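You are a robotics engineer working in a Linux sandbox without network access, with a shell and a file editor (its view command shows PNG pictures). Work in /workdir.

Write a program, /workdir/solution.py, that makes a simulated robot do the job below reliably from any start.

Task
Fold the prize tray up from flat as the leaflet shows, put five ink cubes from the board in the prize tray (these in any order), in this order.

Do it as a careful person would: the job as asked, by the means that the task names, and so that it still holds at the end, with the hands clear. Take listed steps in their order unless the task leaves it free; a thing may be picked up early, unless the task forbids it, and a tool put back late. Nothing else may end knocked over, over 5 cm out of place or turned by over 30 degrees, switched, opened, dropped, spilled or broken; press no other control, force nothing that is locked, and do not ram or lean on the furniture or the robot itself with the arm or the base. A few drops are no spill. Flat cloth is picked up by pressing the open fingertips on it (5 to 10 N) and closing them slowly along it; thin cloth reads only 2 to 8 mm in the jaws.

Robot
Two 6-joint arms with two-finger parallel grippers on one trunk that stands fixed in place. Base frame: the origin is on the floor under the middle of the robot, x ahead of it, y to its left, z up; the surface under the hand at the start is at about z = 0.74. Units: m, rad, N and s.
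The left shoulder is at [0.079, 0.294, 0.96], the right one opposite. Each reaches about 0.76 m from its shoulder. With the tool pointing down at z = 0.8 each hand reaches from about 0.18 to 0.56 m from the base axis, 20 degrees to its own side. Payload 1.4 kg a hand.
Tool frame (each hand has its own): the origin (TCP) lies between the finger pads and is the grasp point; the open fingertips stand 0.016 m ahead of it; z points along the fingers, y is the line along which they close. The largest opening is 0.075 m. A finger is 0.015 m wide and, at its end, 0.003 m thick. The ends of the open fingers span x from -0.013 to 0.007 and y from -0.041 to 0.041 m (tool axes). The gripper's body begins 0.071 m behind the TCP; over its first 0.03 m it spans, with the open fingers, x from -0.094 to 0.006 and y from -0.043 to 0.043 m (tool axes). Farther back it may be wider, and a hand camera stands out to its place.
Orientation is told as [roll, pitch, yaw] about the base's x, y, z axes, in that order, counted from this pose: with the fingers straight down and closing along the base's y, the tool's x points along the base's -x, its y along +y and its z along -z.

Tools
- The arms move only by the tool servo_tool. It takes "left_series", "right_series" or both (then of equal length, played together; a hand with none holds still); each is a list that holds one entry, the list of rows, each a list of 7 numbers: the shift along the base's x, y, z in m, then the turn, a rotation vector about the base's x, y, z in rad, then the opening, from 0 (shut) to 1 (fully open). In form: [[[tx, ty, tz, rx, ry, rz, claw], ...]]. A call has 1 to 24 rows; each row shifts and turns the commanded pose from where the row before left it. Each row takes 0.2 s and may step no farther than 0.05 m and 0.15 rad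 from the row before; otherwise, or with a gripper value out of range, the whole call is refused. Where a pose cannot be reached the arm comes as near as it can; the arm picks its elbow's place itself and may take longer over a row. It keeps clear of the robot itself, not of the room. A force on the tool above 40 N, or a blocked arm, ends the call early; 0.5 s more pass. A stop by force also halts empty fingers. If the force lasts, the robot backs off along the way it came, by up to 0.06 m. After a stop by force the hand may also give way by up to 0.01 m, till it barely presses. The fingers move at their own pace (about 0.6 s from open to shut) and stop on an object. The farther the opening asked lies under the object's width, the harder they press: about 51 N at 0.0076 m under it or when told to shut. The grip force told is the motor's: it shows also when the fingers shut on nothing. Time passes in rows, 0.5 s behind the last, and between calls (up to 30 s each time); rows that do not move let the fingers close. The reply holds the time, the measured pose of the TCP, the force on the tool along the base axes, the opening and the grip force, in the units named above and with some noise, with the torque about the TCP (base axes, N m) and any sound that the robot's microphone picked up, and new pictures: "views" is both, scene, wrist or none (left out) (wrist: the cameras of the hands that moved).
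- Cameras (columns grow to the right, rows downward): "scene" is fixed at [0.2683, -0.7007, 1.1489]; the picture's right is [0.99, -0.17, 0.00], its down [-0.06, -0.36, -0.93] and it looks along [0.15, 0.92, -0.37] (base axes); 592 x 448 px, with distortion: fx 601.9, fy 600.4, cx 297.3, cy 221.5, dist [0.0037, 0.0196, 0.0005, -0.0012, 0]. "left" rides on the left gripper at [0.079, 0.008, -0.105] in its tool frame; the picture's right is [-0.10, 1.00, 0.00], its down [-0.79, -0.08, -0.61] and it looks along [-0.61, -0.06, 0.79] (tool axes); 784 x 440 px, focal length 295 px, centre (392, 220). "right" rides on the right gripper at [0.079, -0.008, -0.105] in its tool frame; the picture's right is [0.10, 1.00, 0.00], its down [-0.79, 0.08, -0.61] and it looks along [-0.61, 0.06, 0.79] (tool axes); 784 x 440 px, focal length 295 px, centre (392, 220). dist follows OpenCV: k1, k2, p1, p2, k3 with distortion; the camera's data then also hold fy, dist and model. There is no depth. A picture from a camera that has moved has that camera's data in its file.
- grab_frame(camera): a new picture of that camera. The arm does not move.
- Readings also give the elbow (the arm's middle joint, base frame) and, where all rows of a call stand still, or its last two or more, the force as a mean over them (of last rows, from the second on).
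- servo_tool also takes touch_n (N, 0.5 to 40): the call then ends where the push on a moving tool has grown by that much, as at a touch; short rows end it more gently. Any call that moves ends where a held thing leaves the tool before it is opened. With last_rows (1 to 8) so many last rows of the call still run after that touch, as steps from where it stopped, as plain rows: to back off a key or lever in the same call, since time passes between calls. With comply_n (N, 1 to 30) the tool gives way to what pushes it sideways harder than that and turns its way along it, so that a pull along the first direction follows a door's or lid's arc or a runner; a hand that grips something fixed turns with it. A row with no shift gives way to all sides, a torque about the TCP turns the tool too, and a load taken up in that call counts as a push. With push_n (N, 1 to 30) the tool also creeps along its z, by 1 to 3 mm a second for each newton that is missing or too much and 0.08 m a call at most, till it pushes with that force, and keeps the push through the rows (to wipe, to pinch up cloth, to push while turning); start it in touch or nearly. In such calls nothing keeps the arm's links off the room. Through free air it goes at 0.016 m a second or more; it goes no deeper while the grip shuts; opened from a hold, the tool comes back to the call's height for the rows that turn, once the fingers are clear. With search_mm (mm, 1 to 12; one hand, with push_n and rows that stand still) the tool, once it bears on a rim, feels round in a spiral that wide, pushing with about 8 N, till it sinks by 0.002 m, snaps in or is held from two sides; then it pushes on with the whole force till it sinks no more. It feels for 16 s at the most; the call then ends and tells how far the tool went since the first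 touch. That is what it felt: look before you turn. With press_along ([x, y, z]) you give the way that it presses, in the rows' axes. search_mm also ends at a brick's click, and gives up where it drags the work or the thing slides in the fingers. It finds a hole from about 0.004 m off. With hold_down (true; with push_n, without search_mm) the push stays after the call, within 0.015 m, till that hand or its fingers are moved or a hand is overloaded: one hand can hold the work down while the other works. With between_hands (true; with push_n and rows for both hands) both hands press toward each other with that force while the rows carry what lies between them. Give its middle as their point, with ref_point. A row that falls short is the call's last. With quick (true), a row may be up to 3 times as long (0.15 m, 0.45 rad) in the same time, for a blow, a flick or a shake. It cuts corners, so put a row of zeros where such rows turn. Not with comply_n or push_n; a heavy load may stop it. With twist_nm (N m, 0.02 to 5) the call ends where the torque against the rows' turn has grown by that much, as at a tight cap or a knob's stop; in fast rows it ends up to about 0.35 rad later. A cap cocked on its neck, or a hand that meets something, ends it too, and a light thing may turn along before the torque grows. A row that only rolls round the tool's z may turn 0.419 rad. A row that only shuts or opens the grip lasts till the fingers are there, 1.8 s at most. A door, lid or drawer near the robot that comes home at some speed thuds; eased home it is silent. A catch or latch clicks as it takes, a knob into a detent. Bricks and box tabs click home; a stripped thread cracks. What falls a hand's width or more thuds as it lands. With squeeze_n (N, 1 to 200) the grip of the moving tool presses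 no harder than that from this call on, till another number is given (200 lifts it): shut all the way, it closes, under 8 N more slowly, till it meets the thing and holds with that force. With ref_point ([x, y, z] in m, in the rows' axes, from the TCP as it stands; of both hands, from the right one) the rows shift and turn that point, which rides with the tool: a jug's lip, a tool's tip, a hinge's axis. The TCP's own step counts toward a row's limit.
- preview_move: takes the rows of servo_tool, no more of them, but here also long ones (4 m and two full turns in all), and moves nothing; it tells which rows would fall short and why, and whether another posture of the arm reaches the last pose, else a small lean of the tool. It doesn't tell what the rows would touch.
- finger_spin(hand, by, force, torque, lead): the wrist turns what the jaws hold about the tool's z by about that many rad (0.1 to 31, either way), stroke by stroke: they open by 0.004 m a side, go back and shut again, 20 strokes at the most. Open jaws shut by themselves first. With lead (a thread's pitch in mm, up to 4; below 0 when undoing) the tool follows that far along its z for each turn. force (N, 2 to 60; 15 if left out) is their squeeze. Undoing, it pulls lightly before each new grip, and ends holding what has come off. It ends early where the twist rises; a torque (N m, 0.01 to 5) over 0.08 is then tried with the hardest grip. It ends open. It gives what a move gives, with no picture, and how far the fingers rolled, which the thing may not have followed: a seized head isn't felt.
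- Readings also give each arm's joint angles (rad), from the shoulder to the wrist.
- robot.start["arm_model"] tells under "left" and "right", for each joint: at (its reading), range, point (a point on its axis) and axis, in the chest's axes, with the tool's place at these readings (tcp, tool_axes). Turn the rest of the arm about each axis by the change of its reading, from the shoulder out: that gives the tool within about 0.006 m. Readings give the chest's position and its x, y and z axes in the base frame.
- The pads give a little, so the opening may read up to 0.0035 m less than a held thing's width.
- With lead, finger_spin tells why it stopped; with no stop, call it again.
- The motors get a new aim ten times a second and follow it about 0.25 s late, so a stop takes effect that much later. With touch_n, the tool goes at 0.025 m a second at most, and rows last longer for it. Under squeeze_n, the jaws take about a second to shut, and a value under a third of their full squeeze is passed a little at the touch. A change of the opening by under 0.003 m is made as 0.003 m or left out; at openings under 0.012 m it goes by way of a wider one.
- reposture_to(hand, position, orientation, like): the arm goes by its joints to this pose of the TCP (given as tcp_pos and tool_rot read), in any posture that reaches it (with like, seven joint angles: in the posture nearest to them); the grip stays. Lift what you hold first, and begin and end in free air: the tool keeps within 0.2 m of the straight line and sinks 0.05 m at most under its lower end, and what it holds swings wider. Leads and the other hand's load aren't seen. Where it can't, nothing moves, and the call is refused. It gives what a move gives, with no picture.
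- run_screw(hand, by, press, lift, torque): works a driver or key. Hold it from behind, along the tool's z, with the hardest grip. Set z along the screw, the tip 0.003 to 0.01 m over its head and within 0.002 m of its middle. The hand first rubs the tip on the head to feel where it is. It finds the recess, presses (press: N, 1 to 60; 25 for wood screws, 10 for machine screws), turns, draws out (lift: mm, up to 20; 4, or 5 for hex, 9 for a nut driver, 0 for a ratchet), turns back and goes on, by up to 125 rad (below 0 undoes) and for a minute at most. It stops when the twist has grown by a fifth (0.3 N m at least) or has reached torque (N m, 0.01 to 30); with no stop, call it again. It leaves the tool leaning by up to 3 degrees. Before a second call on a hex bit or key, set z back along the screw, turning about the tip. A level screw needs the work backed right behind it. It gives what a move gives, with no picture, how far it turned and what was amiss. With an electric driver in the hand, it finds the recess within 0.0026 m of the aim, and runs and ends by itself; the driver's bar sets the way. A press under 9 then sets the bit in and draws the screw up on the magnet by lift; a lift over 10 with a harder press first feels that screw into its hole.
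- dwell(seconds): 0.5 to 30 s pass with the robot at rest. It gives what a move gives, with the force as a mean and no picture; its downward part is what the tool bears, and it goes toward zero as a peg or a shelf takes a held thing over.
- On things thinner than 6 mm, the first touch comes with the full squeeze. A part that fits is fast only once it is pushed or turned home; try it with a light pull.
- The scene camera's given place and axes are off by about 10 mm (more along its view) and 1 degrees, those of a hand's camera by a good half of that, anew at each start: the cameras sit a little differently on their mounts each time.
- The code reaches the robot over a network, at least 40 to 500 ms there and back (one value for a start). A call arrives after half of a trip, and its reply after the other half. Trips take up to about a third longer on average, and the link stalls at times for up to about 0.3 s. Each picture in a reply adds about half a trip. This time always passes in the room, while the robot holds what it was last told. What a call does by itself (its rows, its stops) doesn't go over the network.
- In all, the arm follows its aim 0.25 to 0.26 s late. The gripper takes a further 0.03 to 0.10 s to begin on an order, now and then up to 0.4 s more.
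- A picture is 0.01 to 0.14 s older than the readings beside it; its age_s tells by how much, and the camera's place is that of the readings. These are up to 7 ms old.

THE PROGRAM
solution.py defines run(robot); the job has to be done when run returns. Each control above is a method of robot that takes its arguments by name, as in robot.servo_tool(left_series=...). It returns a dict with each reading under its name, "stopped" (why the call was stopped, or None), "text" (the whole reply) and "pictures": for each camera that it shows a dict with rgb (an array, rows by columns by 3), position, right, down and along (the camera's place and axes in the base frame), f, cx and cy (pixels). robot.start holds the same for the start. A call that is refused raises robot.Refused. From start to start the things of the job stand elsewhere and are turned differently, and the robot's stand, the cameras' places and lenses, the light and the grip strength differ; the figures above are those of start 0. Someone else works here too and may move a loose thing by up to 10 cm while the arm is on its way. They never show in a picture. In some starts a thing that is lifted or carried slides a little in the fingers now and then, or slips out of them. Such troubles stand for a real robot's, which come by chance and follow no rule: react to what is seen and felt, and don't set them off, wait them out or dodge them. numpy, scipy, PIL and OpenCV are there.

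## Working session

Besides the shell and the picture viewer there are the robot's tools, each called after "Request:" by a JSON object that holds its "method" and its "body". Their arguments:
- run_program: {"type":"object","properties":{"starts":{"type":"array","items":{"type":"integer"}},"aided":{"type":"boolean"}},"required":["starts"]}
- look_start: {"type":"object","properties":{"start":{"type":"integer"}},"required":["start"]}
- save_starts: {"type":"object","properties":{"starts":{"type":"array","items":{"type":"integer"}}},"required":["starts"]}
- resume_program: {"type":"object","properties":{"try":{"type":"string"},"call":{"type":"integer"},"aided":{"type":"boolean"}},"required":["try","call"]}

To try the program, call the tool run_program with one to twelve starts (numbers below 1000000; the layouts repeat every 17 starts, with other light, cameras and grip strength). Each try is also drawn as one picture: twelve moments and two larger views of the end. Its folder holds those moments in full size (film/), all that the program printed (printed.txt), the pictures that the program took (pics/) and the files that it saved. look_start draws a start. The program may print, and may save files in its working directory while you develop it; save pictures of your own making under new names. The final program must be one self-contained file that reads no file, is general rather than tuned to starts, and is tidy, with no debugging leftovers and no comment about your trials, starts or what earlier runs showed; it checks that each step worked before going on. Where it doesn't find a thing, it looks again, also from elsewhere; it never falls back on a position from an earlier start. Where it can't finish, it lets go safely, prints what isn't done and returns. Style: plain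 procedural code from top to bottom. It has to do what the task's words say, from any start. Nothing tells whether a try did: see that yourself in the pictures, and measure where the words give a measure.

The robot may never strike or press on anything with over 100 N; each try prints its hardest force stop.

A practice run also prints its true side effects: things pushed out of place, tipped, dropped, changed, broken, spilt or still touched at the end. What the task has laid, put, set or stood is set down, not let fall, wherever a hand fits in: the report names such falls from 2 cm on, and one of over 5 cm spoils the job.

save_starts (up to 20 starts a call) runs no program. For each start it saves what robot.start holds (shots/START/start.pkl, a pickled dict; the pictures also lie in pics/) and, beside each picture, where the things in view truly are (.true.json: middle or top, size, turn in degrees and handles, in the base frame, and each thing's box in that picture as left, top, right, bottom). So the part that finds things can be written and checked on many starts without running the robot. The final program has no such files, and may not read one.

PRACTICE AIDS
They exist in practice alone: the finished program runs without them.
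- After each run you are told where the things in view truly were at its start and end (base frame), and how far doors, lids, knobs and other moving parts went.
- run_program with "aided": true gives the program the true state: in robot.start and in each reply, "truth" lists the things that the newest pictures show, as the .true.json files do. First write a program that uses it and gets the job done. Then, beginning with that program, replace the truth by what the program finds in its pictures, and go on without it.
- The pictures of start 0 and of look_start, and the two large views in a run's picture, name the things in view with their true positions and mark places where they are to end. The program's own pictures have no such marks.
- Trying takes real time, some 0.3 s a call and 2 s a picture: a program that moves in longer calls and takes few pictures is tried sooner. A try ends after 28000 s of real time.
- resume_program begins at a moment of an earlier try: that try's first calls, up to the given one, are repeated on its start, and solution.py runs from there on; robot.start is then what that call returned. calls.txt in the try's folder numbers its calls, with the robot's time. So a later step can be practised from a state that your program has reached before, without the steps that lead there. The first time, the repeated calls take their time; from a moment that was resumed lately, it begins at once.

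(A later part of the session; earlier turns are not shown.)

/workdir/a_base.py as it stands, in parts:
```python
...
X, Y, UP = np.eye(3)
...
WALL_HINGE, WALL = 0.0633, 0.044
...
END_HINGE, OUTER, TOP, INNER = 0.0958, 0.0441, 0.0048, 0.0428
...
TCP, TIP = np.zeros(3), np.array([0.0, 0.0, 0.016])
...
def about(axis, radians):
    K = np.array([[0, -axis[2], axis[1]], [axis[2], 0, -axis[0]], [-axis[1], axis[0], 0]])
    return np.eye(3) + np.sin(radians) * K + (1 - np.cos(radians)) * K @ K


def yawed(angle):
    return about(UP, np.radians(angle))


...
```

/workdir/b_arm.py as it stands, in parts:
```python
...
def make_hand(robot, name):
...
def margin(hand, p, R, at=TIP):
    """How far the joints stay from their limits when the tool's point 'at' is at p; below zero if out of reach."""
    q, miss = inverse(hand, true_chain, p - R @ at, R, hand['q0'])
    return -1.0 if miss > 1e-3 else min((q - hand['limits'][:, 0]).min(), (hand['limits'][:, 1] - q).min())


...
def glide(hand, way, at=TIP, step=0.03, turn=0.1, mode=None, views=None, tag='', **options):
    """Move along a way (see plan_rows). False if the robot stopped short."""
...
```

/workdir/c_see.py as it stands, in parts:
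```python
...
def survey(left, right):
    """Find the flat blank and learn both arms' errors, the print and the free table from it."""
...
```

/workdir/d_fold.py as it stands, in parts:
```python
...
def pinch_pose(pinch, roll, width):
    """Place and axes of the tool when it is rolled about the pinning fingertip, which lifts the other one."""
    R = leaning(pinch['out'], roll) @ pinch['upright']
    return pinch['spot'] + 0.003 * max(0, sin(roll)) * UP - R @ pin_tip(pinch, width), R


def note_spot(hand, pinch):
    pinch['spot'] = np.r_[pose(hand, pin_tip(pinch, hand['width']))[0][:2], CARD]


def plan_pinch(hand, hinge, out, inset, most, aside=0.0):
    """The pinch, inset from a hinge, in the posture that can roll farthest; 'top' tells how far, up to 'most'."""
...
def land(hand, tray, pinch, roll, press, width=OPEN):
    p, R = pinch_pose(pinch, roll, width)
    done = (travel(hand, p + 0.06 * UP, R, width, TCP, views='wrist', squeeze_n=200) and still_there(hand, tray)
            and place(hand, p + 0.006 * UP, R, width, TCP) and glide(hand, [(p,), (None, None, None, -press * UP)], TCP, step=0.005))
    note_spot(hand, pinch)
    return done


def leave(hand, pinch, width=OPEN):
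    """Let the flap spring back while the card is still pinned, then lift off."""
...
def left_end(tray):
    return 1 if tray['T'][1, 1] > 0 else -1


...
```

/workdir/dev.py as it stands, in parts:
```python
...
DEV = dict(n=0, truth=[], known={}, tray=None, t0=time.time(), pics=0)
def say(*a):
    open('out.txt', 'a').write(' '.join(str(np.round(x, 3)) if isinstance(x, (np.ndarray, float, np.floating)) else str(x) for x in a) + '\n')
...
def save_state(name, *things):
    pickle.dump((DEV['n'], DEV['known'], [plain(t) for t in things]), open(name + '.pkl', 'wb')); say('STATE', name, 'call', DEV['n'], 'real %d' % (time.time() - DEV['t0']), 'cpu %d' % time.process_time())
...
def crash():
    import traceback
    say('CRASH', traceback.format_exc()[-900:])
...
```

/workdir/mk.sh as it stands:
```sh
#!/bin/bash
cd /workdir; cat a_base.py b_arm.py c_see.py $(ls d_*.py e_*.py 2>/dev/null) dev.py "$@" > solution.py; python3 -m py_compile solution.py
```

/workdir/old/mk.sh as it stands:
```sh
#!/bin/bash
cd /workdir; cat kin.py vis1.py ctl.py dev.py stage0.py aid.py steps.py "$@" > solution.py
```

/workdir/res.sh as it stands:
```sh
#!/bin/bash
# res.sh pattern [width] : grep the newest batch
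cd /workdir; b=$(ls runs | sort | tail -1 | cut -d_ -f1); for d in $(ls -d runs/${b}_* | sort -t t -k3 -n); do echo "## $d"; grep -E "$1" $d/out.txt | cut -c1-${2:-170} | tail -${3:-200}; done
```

```bash
cd /workdir
cat > x3.py <<'E'
def true_of(tray, side, end=0):
    K = DEV['known']
    f = 1 if yawed(K['prize tray']['yaw'] - 90)[:, 1] @ tray['T'][:, 1] > 0 else -1
    S, N = {-f: 'back', f: 'front'}, {-f: 'left', f: 'right'}
    a = lambda n: K.get('prize tray ' + n, {}).get('now', 0.0)
    return a(N[end] + ' wall top') + a(N[end] + ' inner wall') if end else a(S[side] + ' wall')
def twisted(pinch, pitch, yaw):
    return dict(pinch, out=yawed(yaw) @ pinch['out'], upright=yawed(yaw) @ about(pinch['out'], np.radians(pitch)) @ pinch['upright'])
SEAT = [(-2, 14, 20), (-5, 4, 23), (-0.5, 4, 20), (-0.5, 11, 20)]
V = [('A', -12, 4, 20, [(-2, 13, 20)]), ('B', -12, 4, 20, SEAT), ('D', -24, 6, 20, [(-2, 13, 20)])]
def run(robot):
    try:
        L, R = make_hand(robot, 'left'), make_hand(robot, 'right')
        tray = survey(L, R)
        save_state('cal', L, R, tray)
        n = int(tray['c'][0] * 1e4)
        for side, end in ((-1, 0), (1, 0), (0, left_end(tray)), (0, -left_end(tray))):
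          for _ in range(5):
            n += 1
            name, pt, yw, press, seq = V[n % 3]
            length = INNER + TOP / 2 if end else WALL
            pinch = plan_pinch(L, end * (END_HINGE + OUTER + TOP / 2) * Y, end * Y, 0.023, 25, 0.008) if end else plan_pinch(L, side * WALL_HINGE * X, side * X, 0.024, 25)
            if pinch['top'] < 16 or true_of(tray, side, end) > 3 or (end and (tray['c'] + tray['T'] @ pinch['spot'])[0] < 0.3): break
            k = np.sign(pinch['upright'][:, 0] @ np.cross(UP, pinch['out']))
            P = twisted(pinch, k * pt, k * yw)
            if margin(L, *pinch_pose(P, 15, 0.06), TCP) < 0.05: P = twisted(pinch, -k * pt, -k * yw); name += 'sl'
            s = 'rest %.1f side %d end %d %s:' % (true_of(tray, side, end), side, end, name)
            try:
              if not land(L, tray, P, -2, press): leave(L, P); continue
              w = (pinch['hinge'] - P['spot']) @ pinch['out'] + length
              for i, (roll, sq, pr) in enumerate(seq):
                L['opening'] = w - 0.014
                if not glide(L, [(*pinch_pose(P, roll, w), None, -pr * UP), ()], TCP, squeeze_n=sq): s += ' STOP'; break
                if i == 0: note_spot(L, P)
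                w = L['width']
              else:
                s += ' w%.1f/g%.0f/a%.1f | roll' % (w * 1000, L['reply']['left_grip_force'], true_of(tray, side, end))
                for roll in (6, 9.5, 13, 17, 22):
                    if not glide(L, [pinch_pose(P, roll, w)], TCP, turn=0.14): break
                    a = true_of(tray, side, end); s += ' %.1f/w%.0f' % (a, L['width'] * 1000)
                    if L['width'] < w - 0.009: break
            except ValueError: s += ' unreachable'
            say(s)
            leave(L, P)
    except Exception: crash()
E
./mk.sh x3.py
```

```text
(no output)
```

Request:
{"method": "run_program", "body": {"starts": [1,2,5,8,9,13], "aided": true}}

```text
start 1: the program ran to its end; ended at 274 s after 145 calls; force stops 0; side effects: none; picture: runs/054_start1/film.png
truly, at the start (base frame, m): prize tray middle [0.468, 0.128, 0.741], turned -110.0 degrees; ink cube middle [0.38, -0.225, 0.76], turned -102.0 degrees; prize tray inside top [0.471, 0.126, 0.742], turned -110.0 degrees; ink cube middle [0.469, -0.158, 0.76], turned -101.0 degrees; ink cube middle [0.39, -0.147, 0.76], turned -94.0 degrees; ink cube middle [0.544, -0.207, 0.76], turned -93.0 degrees; ink cube middle [0.459, -0.235, 0.76], turned -95.0 degrees; prize tray right front ear middle [0.347, 0.042, 0.741], turned to 0.0 degrees (shut 90.0, open 0.0); prize tray front wall middle [0.387, 0.157, 0.741], turned to 0.0 degrees (shut 90.0, open 0.0); prize tray right outer wall middle [0.428, 0.017, 0.741], turned to 0.0 degrees (shut 90.0, open 0.0); prize tray right wall top middle [0.419, -0.006, 0.741], turned to 0.0 degrees (shut 90.0, open 0.0); prize tray right inner wall middle [0.411, -0.029, 0.741], turned to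 0.0 degrees (shut 90.0, open 0.0); prize tray right back ear middle [0.506, -0.015, 0.741], turned to 0.0 degrees (shut 90.0, open 0.0); prize tray left front ear middle [0.43, 0.27, 0.741], turned to 0.0 degrees (shut 90.0, open 0.0); prize tray back wall middle [0.548, 0.099, 0.741], turned to 0.0 degrees (shut 90.0, open 0.0); prize tray left outer wall middle [0.508, 0.239, 0.741], turned to 0.0 degrees (shut 90.0, open 0.0)
truly, at the end (base frame, m): prize tray middle [0.445, 0.13, 0.741], turned -111.0 degrees; ink cube middle [0.38, -0.225, 0.76], turned -102.0 degrees; prize tray inside top [0.449, 0.129, 0.742], turned -111.0 degrees; ink cube middle [0.469, -0.158, 0.76], turned -101.0 degrees; ink cube middle [0.39, -0.147, 0.76], turned -94.0 degrees; ink cube middle [0.544, -0.207, 0.76], turned -93.0 degrees; ink cube middle [0.459, -0.235, 0.76], turned -95.0 degrees; prize tray right inner wall middle [0.385, -0.025, 0.743], turned to 4.5 degrees (shut 90.0, open 0.0); prize tray right wall top middle [0.394, -0.002, 0.741], turned to -0.1 degrees (shut 90.0, open 0.0); prize tray right outer wall middle [0.403, 0.02, 0.741], turned to -0.0 degrees (shut 90.0, open 0.0); prize tray right front ear middle [0.323, 0.047, 0.743], turned to 0.3 degrees (shut 90.0, open 0.0); prize tray right back ear middle [0.48, -0.013, 0.742], turned to 0.6 degrees (shut 90.0, open 0.0); prize tray front wall middle [0.365, 0.161, 0.743], turned to 4.9 degrees (shut 90.0, open 0.0); board middle [0.464, -0.196, 0.745], turned -97.0 degrees; prize tray back wall middle [0.525, 0.1, 0.741], turned to 0.9 degrees (shut 90.0, open 0.0); prize tray left outer wall middle [0.487, 0.241, 0.741], turned to -0.0 degrees (shut 90.0, open 0.0)
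truly, parts that move: prize tray right front ear turns from 90 (shut) to 0 (open) degrees: 0 at the start, 0 to 0.4 on the way, 0.3 at the end; prize tray front wall turns from 90 (shut) to 0 (open) degrees: 0 at the start, 0 to 21.9 on the way, 4.9 at the end; prize tray right outer wall turns from 90 (shut) to 0 (open) degrees: 0 at the start, -0.3 to 0.5 on the way, -0 at the end; prize tray right wall top turns from 90 (shut) to 0 (open) degrees: 0 at the start, -0.1 to 11.1 on the way, -0.1 at the end; prize tray right inner wall turns from 90 (shut) to 0 (open) degrees: 0 at the start, -0.7 to 20.7 on the way, 4.5 at the end; prize tray right back ear turns from 90 (shut) to 0 (open) degrees: 0 at the start, 0 to 0.6 on the way, 0.6 at the end; prize tray left front ear turns from 90 (shut) to 0 (open) degrees: 0 at the start, 0 to 0.4 on the way, 0.3 at the end; prize tray back wall turns from 90 (shut) to 0 (open) degrees: 0 at the start, 0 to 11.5 on the way, 0.9 at the end

start 2: the program ran to its end; ended at 244 s after 139 calls; force stops 0; side effects: none; picture: runs/054_start2/film.png
truly, at the start (base frame, m): prize tray middle [0.391, 0.155, 0.741], turned -103.0 degrees; ink cube middle [0.546, -0.113, 0.76], turned 92.0 degrees; prize tray inside top [0.395, 0.154, 0.742], turned -103.0 degrees; ink cube middle [0.466, -0.123, 0.76], turned 99.0 degrees; ink cube middle [0.392, -0.172, 0.76], turned 101.0 degrees; ink cube middle [0.476, -0.201, 0.76], turned 93.0 degrees; ink cube middle [0.556, -0.19, 0.76], turned 100.0 degrees; board middle [0.471, -0.162, 0.745], turned 97.0 degrees; prize tray right front ear middle [0.282, 0.056, 0.741], turned to 0.0 degrees (shut 90.0, open 0.0); prize tray right outer wall middle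 [0.365, 0.04, 0.741], turned to 0.0 degrees (shut 90.0, open 0.0); prize tray right wall top middle [0.359, 0.016, 0.741], turned to 0.0 degrees (shut 90.0, open 0.0); prize tray right inner wall middle [0.353, -0.007, 0.741], turned to 0.0 degrees (shut 90.0, open 0.0); prize tray front wall middle [0.308, 0.174, 0.741], turned to 0.0 degrees (shut 90.0, open 0.0); leaf-stamped t-shirt middle [0.498, -0.406, 0.77], its own corners (two of the hem, then the upper outer ends) [[0.517, -0.358, 0.742], [0.512, -0.423, 0.741], [0.515, -0.49, 0.741], [0.459, -0.344, 0.741]], the middle of its top edge [0.487, -0.459, 0.767], 21% lying open; prize tray right back ear middle [0.446, 0.017, 0.741], turned to 0.0 degrees (shut 90.0, open 0.0); prize tray back wall middle [0.475, 0.135, 0.741], turned to 0.0 degrees (shut 90.0, open 0.0)
truly, at the end (base frame, m): prize tray middle [0.377, 0.161, 0.741], turned -104.0 degrees; ink cube middle [0.546, -0.113, 0.76], turned 92.0 degrees; prize tray inside top [0.381, 0.16, 0.742], turned -104.0 degrees; ink cube middle [0.466, -0.123, 0.76], turned 99.0 degrees; ink cube middle [0.392, -0.172, 0.76], turned 101.0 degrees; ink cube middle [0.476, -0.201, 0.76], turned 93.0 degrees; ink cube middle [0.556, -0.19, 0.76], turned 100.0 degrees; prize tray right inner wall middle [0.336, 0.0, 0.743], turned to 4.7 degrees (shut 90.0, open 0.0); prize tray right wall top middle [0.342, 0.023, 0.741], turned to 0.3 degrees (shut 90.0, open 0.0); prize tray right outer wall middle [0.348, 0.047, 0.741], turned to 0.0 degrees (shut 90.0, open 0.0); prize tray right front ear middle [0.266, 0.064, 0.741], turned to 0.1 degrees (shut 90.0, open 0.0); prize tray right back ear middle [0.428, 0.024, 0.746], turned to 0.3 degrees (shut 90.0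, open 0.0); prize tray front wall middle [0.294, 0.182, 0.741], turned to 0.1 degrees (shut 90.0, open 0.0); prize tray back wall middle [0.459, 0.141, 0.746], turned to 13.2 degrees (shut 90.0, open 0.0); board middle [0.471, -0.162, 0.745], turned 97.0 degrees; leaf-stamped t-shirt middle [0.498, -0.406, 0.77], its own corners (two of the hem, then the upper outer ends) [[0.517, -0.358, 0.742], [0.512, -0.423, 0.741], [0.515, -0.49, 0.741], [0.459, -0.344, 0.741]], the middle of its top edge [0.487, -0.459, 0.767], 21% lying open
truly, parts that move: prize tray right front ear turns from 90 (shut) to 0 (open) degrees: 0 at the start, 0 to 0.1 on the way, 0.1 at the end; prize tray right outer wall turns from 90 (shut) to 0 (open) degrees: 0 at the start, -0.1 to 0.3 on the way, 0 at the end; prize tray right wall top turns from 90 (shut) to 0 (open) degrees: 0 at the start, 0 to 13.1 on the way, 0.3 at the end; prize tray right inner wall turns from 90 (shut) to 0 (open) degrees: 0 at the start, 0 to 21 on the way, 4.7 at the end; prize tray front wall turns from 90 (shut) to 0 (open) degrees: 0 at the start, 0 to 13.6 on the way, 0.1 at the end; prize tray right back ear turns from 90 (shut) to 0 (open) degrees: 0 at the start, 0 to 0.3 on the way, 0.3 at the end; prize tray back wall turns from 90 (shut) to 0 (open) degrees: 0 at the start, 0 to 36 on the way, 13.2 at the end; prize tray left outer wall turns from 90 (shut) to 0 (open) degrees: 0 at the start, -0.1 to 0.2 on the way, -0 at the end

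start 5: the program ran to its end; ended at 235 s after 111 calls; force stops 0; side effects: none; picture: runs/054_start5/film.png
truly, at the start (base frame, m): prize tray middle [0.428, 0.117, 0.741], turned -55.0 degrees; ink cube middle [0.399, -0.125, 0.76], turned -97.0 degrees; prize tray inside top [0.431, 0.119, 0.742], turned -55.0 degrees; ink cube middle [0.319, -0.121, 0.76], turned -90.0 degrees; ink cube middle [0.315, -0.198, 0.76], turned -98.0 degrees; ink cube middle [0.395, -0.202, 0.76], turned -91.0 degrees; ink cube middle [0.477, -0.168, 0.76], turned -89.0 degrees; prize tray front wall middle [0.357, 0.068, 0.741], turned to 0.0 degrees (shut 90.0, open 0.0); prize tray left front ear middle [0.29, 0.168, 0.741], turned to 0.0 degrees (shut 90.0, open 0.0); board middle [0.397, -0.164, 0.745], turned -93.0 degrees; leaf-stamped t-shirt middle [0.448, -0.406, 0.77], its own corners (two of the hem, then the upper outer ends) [[0.467, -0.358, 0.742], [0.462, -0.423, 0.741], [0.465, -0.49, 0.741], [0.409, -0.344, 0.741]], the middle of its top edge [0.437, -0.459, 0.767], 21% lying open; prize tray left outer wall middle [0.36, 0.214, 0.741], turned to 0.0 degrees (shut 90.0, open 0.0); prize tray left wall top middle [0.346, 0.234, 0.741], turned to 0.0 degrees (shut 90.0, open 0.0); prize tray right front ear middle [0.428, -0.031, 0.741], turned to 0.0 degrees (shut 90.0, open 0.0); prize tray left inner wall middle [0.333, 0.253, 0.741], turned to 0.0 degrees (shut 90.0, open 0.0); prize tray right outer wall middle [0.495, 0.02, 0.741], turned to 0.0 degrees (shut 90.0, open 0.0)
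truly, at the end (base frame, m): prize tray middle [0.411, 0.118, 0.741], turned -55.0 degrees; ink cube middle [0.399, -0.125, 0.76], turned -97.0 degrees; prize tray inside top [0.414, 0.121, 0.742], turned -55.0 degrees; ink cube middle [0.319, -0.121, 0.76], turned -90.0 degrees; ink cube middle [0.315, -0.198, 0.76], turned -98.0 degrees; ink cube middle [0.395, -0.202, 0.76], turned -91.0 degrees; ink cube middle [0.477, -0.168, 0.76], turned -89.0 degrees; leaf-stamped t-shirt middle [0.448, -0.406, 0.77], its own corners (two of the hem, then the upper outer ends) [[0.467, -0.358, 0.742], [0.462, -0.423, 0.741], [0.465, -0.49, 0.741], [0.409, -0.344, 0.741]], the middle of its top edge [0.437, -0.459, 0.767], 21% lying open; prize tray left inner wall middle [0.316, 0.254, 0.743], turned to 4.0 degrees (shut 90.0, open 0.0); prize tray left wall top middle [0.329, 0.235, 0.741], turned to 0.8 degrees (shut 90.0, open 0.0); prize tray left outer wall middle [0.343, 0.215, 0.741], turned to -0.1 degrees (shut 90.0, open 0.0); prize tray left front ear middle [0.273, 0.169, 0.744], turned to -0.1 degrees (shut 90.0, open 0.0); prize tray left back ear middle [0.41, 0.266, 0.744], turned to 0.3 degrees (shut 90.0, open 0.0); prize tray front wall middle [0.341, 0.069, 0.745], turned to 9.2 degrees (shut 90.0, open 0.0); prize tray back wall middle [0.481, 0.168, 0.744], turned to 7.5 degrees (shut 90.0, open 0.0); board middle [0.397, -0.164, 0.745], turned -93.0 degrees
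truly, parts that move: prize tray front wall turns from 90 (shut) to 0 (open) degrees: 0 at the start, 0 to 29.6 on the way, 9.2 at the end; prize tray left front ear turns from 90 (shut) to 0 (open) degrees: 0 at the start, -0.1 to 0 on the way, -0.1 at the end; prize tray left outer wall turns from 90 (shut) to 0 (open) degrees: 0 at the start, -0.3 to 0.4 on the way, -0.1 at the end; prize tray left wall top turns from 90 (shut) to 0 (open) degrees: 0 at the start, 0 to 12.7 on the way, 0.8 at the end; prize tray right front ear turns from 90 (shut) to 0 (open) degrees: 0 at the start, 0 to 0 on the way, 0 at the end; prize tray left inner wall turns from 90 (shut) to 0 (open) degrees: 0 at the start, -0.1 to 20.7 on the way, 4 at the end; prize tray right outer wall turns from 90 (shut) to 0 (open) degrees: 0 at the start, 0 to 0.2 on the way, 0.1 at the end; prize tray back wall turns from 90 (shut) to 0 (open) degrees: 0 at the start, 0 to 30.2 on the way, 7.5 at the end

start 8: the program ran to its end; ended at 277 s after 137 calls; force stops 3, the hardest at 40 N; side effects: none; picture: runs/054_start8/film.png
truly, at the start (base frame, m): prize tray middle [0.364, 0.239, 0.741], turned 111.0 degrees; ink cube middle [0.378, -0.171, 0.76], turned -103.0 degrees; prize tray inside top [0.36, 0.238, 0.742], turned 111.0 degrees; ink cube middle [0.465, -0.155, 0.76], turned -101.0 degrees; ink cube middle [0.301, -0.15, 0.76], turned -110.0 degrees; ink cube middle [0.399, -0.096, 0.76], turned -109.0 degrees; ink cube middle [0.321, -0.075, 0.76], turned -102.0 degrees; prize tray left back ear middle [0.329, 0.096, 0.741], turned to 0.0 degrees (shut 90.0, open 0.0); prize tray back wall middle [0.284, 0.208, 0.741], turned to 0.0 degrees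 (shut 90.0, open 0.0); prize tray left outer wall middle [0.406, 0.129, 0.741], turned to 0.0 degrees (shut 90.0, open 0.0); prize tray left wall top middle [0.415, 0.106, 0.741], turned to 0.0 degrees (shut 90.0, open 0.0); prize tray left inner wall middle [0.424, 0.084, 0.741], turned to 0.0 degrees (shut 90.0, open 0.0); folded yellow t-shirt middle [0.4, -0.665, 0.771], turned -89.0 degrees; folded yellow t-shirt middle [0.41, -0.661, 0.75], turned -91.0 degrees; leaf-stamped t-shirt middle [0.448, -0.356, 0.77], its own corners (two of the hem, then the upper outer ends) [[0.467, -0.308, 0.742], [0.462, -0.373, 0.741], [0.465, -0.44, 0.741], [0.409, -0.294, 0.741]], the middle of its top edge [0.437, -0.409, 0.767], 21% lying open; prize tray left front ear middle [0.486, 0.157, 0.741], turned to 0.0 degrees (shut 90.0, open 0.0)
truly, at the end (base frame, m): prize tray middle [0.354, 0.234, 0.741], turned 112.0 degrees; ink cube middle [0.378, -0.171, 0.76], turned -103.0 degrees; prize tray inside top [0.35, 0.233, 0.742], turned 112.0 degrees; ink cube middle [0.465, -0.155, 0.76], turned -101.0 degrees; ink cube middle [0.301, -0.15, 0.76], turned -110.0 degrees; ink cube middle [0.399, -0.096, 0.76], turned -109.0 degrees; ink cube middle [0.321, -0.075, 0.76], turned -102.0 degrees; prize tray left inner wall middle [0.415, 0.08, 0.744], turned to 7.6 degrees (shut 90.0, open 0.0); prize tray left wall top middle [0.406, 0.102, 0.741], turned to -0.1 degrees (shut 90.0, open 0.0); prize tray left outer wall middle [0.397, 0.125, 0.741], turned to -0.1 degrees (shut 90.0, open 0.0); prize tray left back ear middle [0.32, 0.091, 0.742], turned to -0.1 degrees (shut 90.0, open 0.0); prize tray left front ear middle [0.476, 0.153, 0.741], turned to 0.2 degrees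 (shut 90.0, open 0.0); prize tray back wall middle [0.274, 0.203, 0.742], turned to 3.1 degrees (shut 90.0, open 0.0); prize tray front wall middle [0.433, 0.266, 0.741], turned to 0.5 degrees (shut 90.0, open 0.0); board middle [0.388, -0.134, 0.745], turned -105.0 degrees; leaf-stamped t-shirt middle [0.448, -0.356, 0.77], its own corners (two of the hem, then the upper outer ends) [[0.467, -0.308, 0.742], [0.462, -0.373, 0.741], [0.465, -0.44, 0.741], [0.409, -0.294, 0.741]], the middle of its top edge [0.437, -0.409, 0.767], 21% lying open
truly, parts that move: prize tray left back ear turns from 90 (shut) to 0 (open) degrees: 0 at the start, -0.1 to 0 on the way, -0.1 at the end; prize tray back wall turns from 90 (shut) to 0 (open) degrees: 0 at the start, 0 to 19.2 on the way, 3.1 at the end; prize tray left outer wall turns from 90 (shut) to 0 (open) degrees: 0 at the start, -0.4 to 0.3 on the way, -0.1 at the end; prize tray left wall top turns from 90 (shut) to 0 (open) degrees: 0 at the start, -0.1 to 4 on the way, -0.1 at the end; prize tray left inner wall turns from 90 (shut) to 0 (open) degrees: 0 at the start, -0.5 to 25.9 on the way, 7.6 at the end; prize tray left front ear turns from 90 (shut) to 0 (open) degrees: 0 at the start, 0 to 0.2 on the way, 0.2 at the end; prize tray front wall turns from 90 (shut) to 0 (open) degrees: 0 at the start, 0 to 5.2 on the way, 0.5 at the end; prize tray right back ear turns from 90 (shut) to 0 (open) degrees: 0 at the start, 0 to 0.3 on the way, 0.1 at the end

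start 9: the program ran to its end; ended at 283 s after 147 calls; force stops 0; side effects: none; picture: runs/054_start9/film.png
truly, at the start (base frame, m): prize tray middle [0.386, 0.108, 0.741], turned -119.0 degrees; ink cube middle [0.306, -0.131, 0.76], turned 102.0 degrees; prize tray inside top [0.39, 0.106, 0.742], turned -119.0 degrees; ink cube middle [0.38, -0.082, 0.76], turned 100.0 degrees; ink cube middle [0.39, -0.159, 0.76], turned 94.0 degrees; ink cube middle [0.47, -0.148, 0.76], turned 101.0 degrees; ink cube middle [0.459, -0.071, 0.76], turned 93.0 degrees; board middle [0.385, -0.12, 0.745], turned 98.0 degrees; prize tray right front ear middle [0.253, 0.044, 0.741], turned to 0.0 degrees (shut 90.0, open 0.0); prize tray right outer wall middle [0.328, 0.005, 0.741], turned to 0.0 degrees (shut 90.0, open 0.0); prize tray front wall middle [0.312, 0.15, 0.741], turned to 0.0 degrees (shut 90.0, open 0.0); prize tray right wall top middle [0.316, -0.016, 0.741], turned to 0.0 degrees (shut 90.0, open 0.0); prize tray right back ear middle [0.4, -0.039, 0.741], turned to -0.0 degrees (shut 90.0, open 0.0); prize tray right inner wall middle [0.305, -0.037, 0.741], turned to 0.0 degrees (shut 90.0, open 0.0); leaf-stamped t-shirt middle [0.448, -0.356, 0.77], its own corners (two of the hem, then the upper outer ends) [[0.467, -0.308, 0.742], [0.462, -0.373, 0.741], [0.465, -0.44, 0.741], [0.409, -0.294, 0.741]], the middle of its top edge [0.437, -0.409, 0.767], 21% lying open; prize tray back wall middle [0.461, 0.066, 0.741], turned to 0.0 degrees (shut 90.0, open 0.0)
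truly, at the end (base frame, m): prize tray middle [0.394, 0.115, 0.741], turned -122.0 degrees; ink cube middle [0.306, -0.141, 0.76], turned 106.0 degrees; prize tray inside top [0.397, 0.113, 0.742], turned -122.0 degrees; ink cube middle [0.377, -0.088, 0.76], turned 104.0 degrees; ink cube middle [0.392, -0.161, 0.76], turned 99.0 degrees; ink cube middle [0.471, -0.144, 0.76], turned 107.0 degrees; ink cube middle [0.454, -0.072, 0.76], turned 97.0 degrees; prize tray right inner wall middle [0.306, -0.027, 0.741], turned to -0.8 degrees (shut 90.0, open 0.0); prize tray right wall top middle [0.319, -0.006, 0.741], turned to 0.7 degrees (shut 90.0, open 0.0); prize tray right outer wall middle [0.332, 0.015, 0.741], turned to -0.0 degrees (shut 90.0, open 0.0); prize tray right front ear middle [0.259, 0.056, 0.744], turned to 0.3 degrees (shut 90.0, open 0.0); prize tray right back ear middle [0.402, -0.032, 0.741], turned to -0.0 degrees (shut 90.0, open 0.0); board middle [0.384, -0.125, 0.745], turned 103.0 degrees; prize tray front wall middle [0.321, 0.16, 0.744], turned to 8.3 degrees (shut 90.0, open 0.0); prize tray back wall middle [0.467, 0.07, 0.741], turned to -0.0 degrees (shut 90.0, open 0.0); leaf-stamped t-shirt middle [0.448, -0.356, 0.77], its own corners (two of the hem, then the upper outer ends) [[0.467, -0.308, 0.742], [0.462, -0.373, 0.741], [0.465, -0.44, 0.741], [0.409, -0.294, 0.741]], the middle of its top edge [0.437, -0.409, 0.767], 21% lying open
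truly, parts that move: prize tray right front ear turns from 90 (shut) to 0 (open) degrees: 0 at the start, 0 to 0.4 on the way, 0.3 at the end; prize tray right outer wall turns from 90 (shut) to 0 (open) degrees: 0 at the start, -0.2 to 0.1 on the way, -0 at the end; prize tray front wall turns from 90 (shut) to 0 (open) degrees: 0 at the start, 0 to 22.9 on the way, 8.3 at the end; prize tray right wall top turns from 90 (shut) to 0 (open) degrees: 0 at the start, -0.2 to 1.6 on the way, 0.7 at the end; prize tray right back ear turns from 90 (shut) to 0 (open) degrees: -0 at the start, -0 to -0 on the way, -0 at the end; prize tray right inner wall turns from 90 (shut) to 0 (open) degrees: 0 at the start, -1.5 to 0.1 on the way, -0.8 at the end; prize tray back wall turns from 90 (shut) to 0 (open) degrees: 0 at the start, 0 to 0.2 on the way, -0 at the end; prize tray left outer wall turns from 90 (shut) to 0 (open) degrees: 0 at the start, -0.3 to 0.2 on the way, -0 at the end

start 13: the program ran to its end; ended at 223 s after 116 calls; force stops 1, the hardest at 40 N; side effects: none; picture: runs/054_start13/film.png
truly, at the start (base frame, m): prize tray middle [0.433, 0.167, 0.741], turned -86.0 degrees; ink cube middle [0.501, -0.124, 0.76], turned -100.0 degrees; prize tray inside top [0.437, 0.167, 0.742], turned -86.0 degrees; ink cube middle [0.576, -0.171, 0.76], turned -92.0 degrees; ink cube middle [0.421, -0.116, 0.76], turned -93.0 degrees; ink cube middle [0.413, -0.194, 0.76], turned -101.0 degrees; ink cube middle [0.492, -0.202, 0.76], turned -94.0 degrees; board middle [0.497, -0.163, 0.745], turned -96.0 degrees; prize tray front wall middle [0.348, 0.161, 0.741], turned to 0.0 degrees (shut 90.0, open 0.0); prize tray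 right front ear middle [0.357, 0.04, 0.741], turned to 0.0 degrees (shut 90.0, open 0.0); prize tray right inner wall middle [0.444, 0.001, 0.741], turned to 0.0 degrees (shut 90.0, open 0.0); prize tray right wall top middle [0.442, 0.025, 0.741], turned to 0.0 degrees (shut 90.0, open 0.0); prize tray right outer wall middle [0.441, 0.049, 0.741], turned to 0.0 degrees (shut 90.0, open 0.0); leaf-stamped t-shirt middle [0.548, -0.406, 0.77], its own corners (two of the hem, then the upper outer ends) [[0.567, -0.358, 0.742], [0.562, -0.423, 0.741], [0.565, -0.49, 0.741], [0.509, -0.344, 0.741]], the middle of its top edge [0.537, -0.459, 0.767], 21% lying open; prize tray left front ear middle [0.341, 0.282, 0.741], turned to 0.0 degrees (shut 90.0, open 0.0); prize tray right back ear middle [0.525, 0.051, 0.741], turned to 0.0 degrees (shut 90.0, open 0.0)
truly, at the end (base frame, m): prize tray middle [0.424, 0.176, 0.741], turned -87.0 degrees; ink cube middle [0.501, -0.124, 0.76], turned -100.0 degrees; prize tray inside top [0.428, 0.177, 0.742], turned -87.0 degrees; ink cube middle [0.576, -0.171, 0.76], turned -92.0 degrees; ink cube middle [0.421, -0.116, 0.76], turned -93.0 degrees; ink cube middle [0.413, -0.194, 0.76], turned -101.0 degrees; ink cube middle [0.492, -0.202, 0.76], turned -94.0 degrees; prize tray right inner wall middle [0.433, 0.011, 0.743], turned to 5.0 degrees (shut 90.0, open 0.0); prize tray right wall top middle [0.431, 0.034, 0.741], turned to 0.6 degrees (shut 90.0, open 0.0); prize tray right outer wall middle [0.43, 0.059, 0.741], turned to -0.1 degrees (shut 90.0, open 0.0); prize tray right front ear middle [0.346, 0.051, 0.741], turned to 0.1 degrees (shut 90.0, open 0.0); prize tray right back ear middle [0.514, 0.06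, 0.746], turned to 0.2 degrees (shut 90.0, open 0.0); board middle [0.497, -0.163, 0.745], turned -96.0 degrees; prize tray front wall middle [0.338, 0.172, 0.741], turned to 0.1 degrees (shut 90.0, open 0.0); prize tray back wall middle [0.509, 0.181, 0.746], turned to 12.7 degrees (shut 90.0, open 0.0); prize tray left outer wall middle [0.417, 0.294, 0.741], turned to -0.0 degrees (shut 90.0, open 0.0)
truly, parts that move: prize tray front wall turns from 90 (shut) to 0 (open) degrees: 0 at the start, 0 to 11.1 on the way, 0.1 at the end; prize tray right front ear turns from 90 (shut) to 0 (open) degrees: 0 at the start, 0 to 0.1 on the way, 0.1 at the end; prize tray right inner wall turns from 90 (shut) to 0 (open) degrees: 0 at the start, -0.7 to 21.1 on the way, 5 at the end; prize tray right wall top turns from 90 (shut) to 0 (open) degrees: 0 at the start, 0 to 11.7 on the way, 0.6 at the end; prize tray right outer wall turns from 90 (shut) to 0 (open) degrees: 0 at the start, -0.3 to 0.1 on the way, -0.1 at the end; prize tray left front ear turns from 90 (shut) to 0 (open) degrees: 0 at the start, 0 to 1.1 on the way, 0.8 at the end; prize tray right back ear turns from 90 (shut) to 0 (open) degrees: 0 at the start, 0 to 0.2 on the way, 0.2 at the end; prize tray left outer wall turns from 90 (shut) to 0 (open) degrees: 0 at the start, -0.1 to 0.4 on the way, -0 at the end
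```

```bash
cd /workdir; ./res.sh "side|CRASH|Error" 230 | grep -v "^##" | sort -k7,7 -k2,2n
```

```text
rest -0.0 side 0 end -1 A: w66.1/g11/a0.5 | roll 9.6/w66 15.4/w64 20.7/w64 27.0/w62 34.1/w59
rest -0.0 side 1 end 0 A: w63.0/g10/a0.1 | roll 0.0/w55 0.0/w55 0.0/w54 0.0/w54 0.0/w54
rest 0.0 side -1 end 0 A: w65.5/g8/a-0.0 | roll 10.9/w64 0.0/w52
rest 0.0 side -1 end 0 A: w67.5/g14/a0.0 | roll 11.2/w67 0.0/w52
rest 0.0 side 0 end -1 A: unreachable
rest 0.0 side 0 end -1 A: unreachable
rest 0.0 side 0 end -1 A: w61.1/g0/a-0.2 | roll 0.2/w52 0.3/w52
rest 0.0 side 0 end -1 A: w66.4/g11/a0.2 | roll 8.1/w66 13.4/w66 0.9/w55
rest 0.0 side 0 end -1 A: w66.9/g13/a0.2 | roll 0.1/w54
rest 0.0 side 0 end -1 A: w67.1/g8/a0.1 | roll 9.1/w66 14.2/w66 19.9/w66 0.0/w56
rest 0.0 side 1 end 0 A: w65.3/g11/a0.0 | roll 0.0/w57 0.0/w57 0.0/w57 0.0/w57 0.0/w57
rest 0.0 side 1 end 0 A: w66.0/g11/a0.1 | roll 3.0/w65 0.2/w54
rest 0.1 side -1 end 0 A: w65.8/g14/a0.2 | roll 0.0/w63 0.0/w50
rest 0.1 side -1 end 0 A: w66.1/g9/a0.0 | roll 0.9/w51
rest 0.1 side 1 end 0 A: w60.8/g9/a0.0 | roll 0.2/w58 0.2/w56 0.2/w56 0.2/w56 0.2/w55
rest 0.1 side 1 end 0 A: w62.9/g8/a0.0 | roll 0.9/w55 0.9/w55 0.9/w55 0.9/w55 0.9/w55
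rest 0.1 side 1 end 0 A: w63.6/g5/a0.1 | roll 0.0/w60 0.0/w57 0.0/w57 0.0/w57 0.0/w57
rest 0.1 side 1 end 0 A: w67.6/g8/a0.3 | roll 0.1/w54
rest 0.1 side 1 end 0 A: w69.6/g11/a0.3 | roll 10.4/w69 0.0/w57
rest 0.2 side -1 end 0 A: STOP
rest 0.2 side 0 end 1 A: w66.3/g8/a0.5 | roll 11.4/w65 16.9/w65 22.5/w63 27.4/w56
rest 0.3 side 1 end 0 A: w68.5/g12/a0.0 | roll 0.3/w57
rest 0.4 side -1 end 0 A: w66.4/g9/a0.4 | roll 10.6/w65 0.0/w53
rest 0.5 side -1 end 0 A: w65.8/g10/a0.4 | roll 11.9/w65 16.9/w64 21.9/w64 4.9/w50
rest 1.5 side -1 end 0 A: w66.5/g12/a1.2 | roll 12.4/w66 18.1/w64 22.9/w60 8.2/w51
rest 2.9 side 1 end 0 A: w62.7/g13/a3.0 | roll 12.7/w62 18.2/w62 24.2/w60 29.9/w59 36.0/w56
rest -0.0 side 0 end 1 B: w61.6/g12/a7.2 | roll 16.4/w61 22.2/w61 27.2/w60 33.2/w59 41.2/w58
rest 0.0 side -1 end 0 B: w43.3/g12/a5.5 | roll 0.1/w34
rest 0.0 side -1 end 0 B: w46.5/g6/a5.5 | roll 0.1/w34
rest 0.0 side -1 end 0 B: w46.8/g11/a5.9 | roll 13.1/w46 0.1/w34
rest 0.0 side -1 end 0 B: w46.8/g12/a6.4 | roll 13.6/w46 0.1/w34
rest 0.0 side -1 end 0 B: w47.2/g11/a4.1 | roll 11.0/w47 15.5/w47 19.4/w46 23.9/w46 29.6/w46
rest 0.0 side 0 end -1 B: STOP
rest 0.0 side 0 end -1 B: unreachable
rest 0.0 side 0 end -1 B: unreachable
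rest 0.0 side 0 end -1 B: w28.8/g0/a0.2 | roll 0.2/w28 0.1/w28 0.1/w28 0.1/w28 0.1/w28
rest 0.0 side 0 end -1 B: w41.8/g13/a6.2 | roll 13.0/w42 16.8/w42 20.3/w42 24.5/w41 29.9/w41
rest 0.0 side 0 end 1 B: w45.6/g9/a5.7 | roll 12.6/w45 16.6/w45 20.0/w43 23.7/w43 29.6/w43
rest 0.0 side 0 end 1 B: w57.2/g10/a7.8 | roll 16.8/w57 21.6/w56 26.1/w54 30.6/w49 34.8/w44
rest 0.0 side 0 end 1 B: w68.9/g11/a4.4 | roll 14.6/w69 20.7/w68 26.8/w67 33.8/w66 42.2/w64
rest 0.0 side 1 end 0 B: w24.1/g0/a0.1 | roll 0.1/w24 0.1/w24 0.1/w24 0.1/w24 0.1/w24
rest 0.0 side 1 end 0 B: w25.5/g0/a0.5 | roll 0.5/w26 0.5/w26 0.5/w25 0.5/w25 0.5/w25
rest 0.0 side 1 end 0 B: w47.5/g8/a6.0 | roll 13.3/w48 17.0/w47 20.5/w45 24.5/w45 30.2/w45
rest 0.1 side -1 end 0 B: w42.6/g15/a6.2 | roll 12.6/w43 14.3/w42 0.1/w29
rest 0.1 side 0 end -1 B: w46.3/g9/a5.1 | roll 12.0/w46 15.8/w46 19.8/w46 23.8/w46 27.9/w41
rest 0.2 side -1 end 0 B: w44.6/g12/a5.2 | roll 11.8/w44 15.6/w44 19.2/w44 2.7/w31
rest 0.2 side 1 end 0 B: w28.3/g0/a1.0 | roll 1.0/w28 1.0/w28 1.0/w28 1.0/w28 1.0/w28
rest 0.2 side 1 end 0 B: w42.5/g15/a5.2 | roll 0.1/w32
rest 0.2 side 1 end 0 B: w42.9/g11/a6.1 | roll 0.1/w40 0.1/w30
rest 0.2 side 1 end 0 B: w48.2/g12/a4.7 | roll 0.1/w35
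rest 0.3 side 1 end 0 B: w22.9/g0/a0.5 | roll 0.5/w23 0.5/w23 0.5/w23 0.5/w23 0.5/w22
rest 0.8 side 0 end 1 B: w45.9/g11/a6.8 | roll 14.1/w46 18.1/w46 22.2/w45 26.3/w43 31.1/w43
rest 0.9 side -1 end 0 B: STOP
rest 0.9 side 0 end -1 B: w47.9/g7/a5.9 | roll 13.5/w45 17.1/w45 21.1/w45 25.5/w45 30.6/w43
rest -0.0 side 1 end 0 D: w67.8/g11/a0.0 | roll 0.0/w56
rest 0.0 side -1 end 0 D: w67.8/g17/a0.1 | roll 11.1/w68 0.1/w55
rest 0.0 side 0 end -1 D: unreachable
rest 0.0 side 1 end 0 D: w65.0/g12/a0.0 | roll 10.4/w64 0.1/w55
rest 0.0 side 1 end 0 D: w66.0/g13/a0.2 | roll 0.0/w57
rest 0.1 side -1 end 0 D: STOP
rest 0.1 side -1 end 0 D: w65.2/g6/a0.1 | roll 10.0/w64 0.0/w53
rest 0.1 side -1 end 0 D: w66.6/g11/a0.1 | roll 0.4/w61 0.4/w51
rest 0.1 side -1 end 0 D: w66.6/g12/a0.2 | roll 10.0/w66 0.4/w53
rest 0.1 side 1 end 0 D: w65.0/g11/a0.0 | roll 0.1/w56 0.1/w56 0.1/w56 0.1/w56 0.1/w56
rest 0.2 side 1 end 0 D: w65.0/g13/a0.3 | roll 11.5/w65 0.0/w56
rest 0.2 side 1 end 0 D: w65.7/g12/a0.1 | roll 0.3/w57 0.3/w54
rest 0.2 side 1 end 0 D: w66.7/g4/a0.0 | roll 9.5/w65 0.0/w54
rest 0.4 side -1 end 0 D: w66.8/g8/a0.4 | roll 11.5/w66 17.1/w65 1.4/w50
rest 0.5 side 1 end 0 D: w64.7/g10/a0.4 | roll 10.4/w64 15.7/w63 2.9/w57 2.9/w57 2.9/w57
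rest 1.0 side 1 end 0 D: w65.0/g13/a1.7 | roll 11.8/w65 17.4/w64 22.9/w63 28.1/w57 34.8/w57
rest 2.7 side -1 end 0 D: STOP
```

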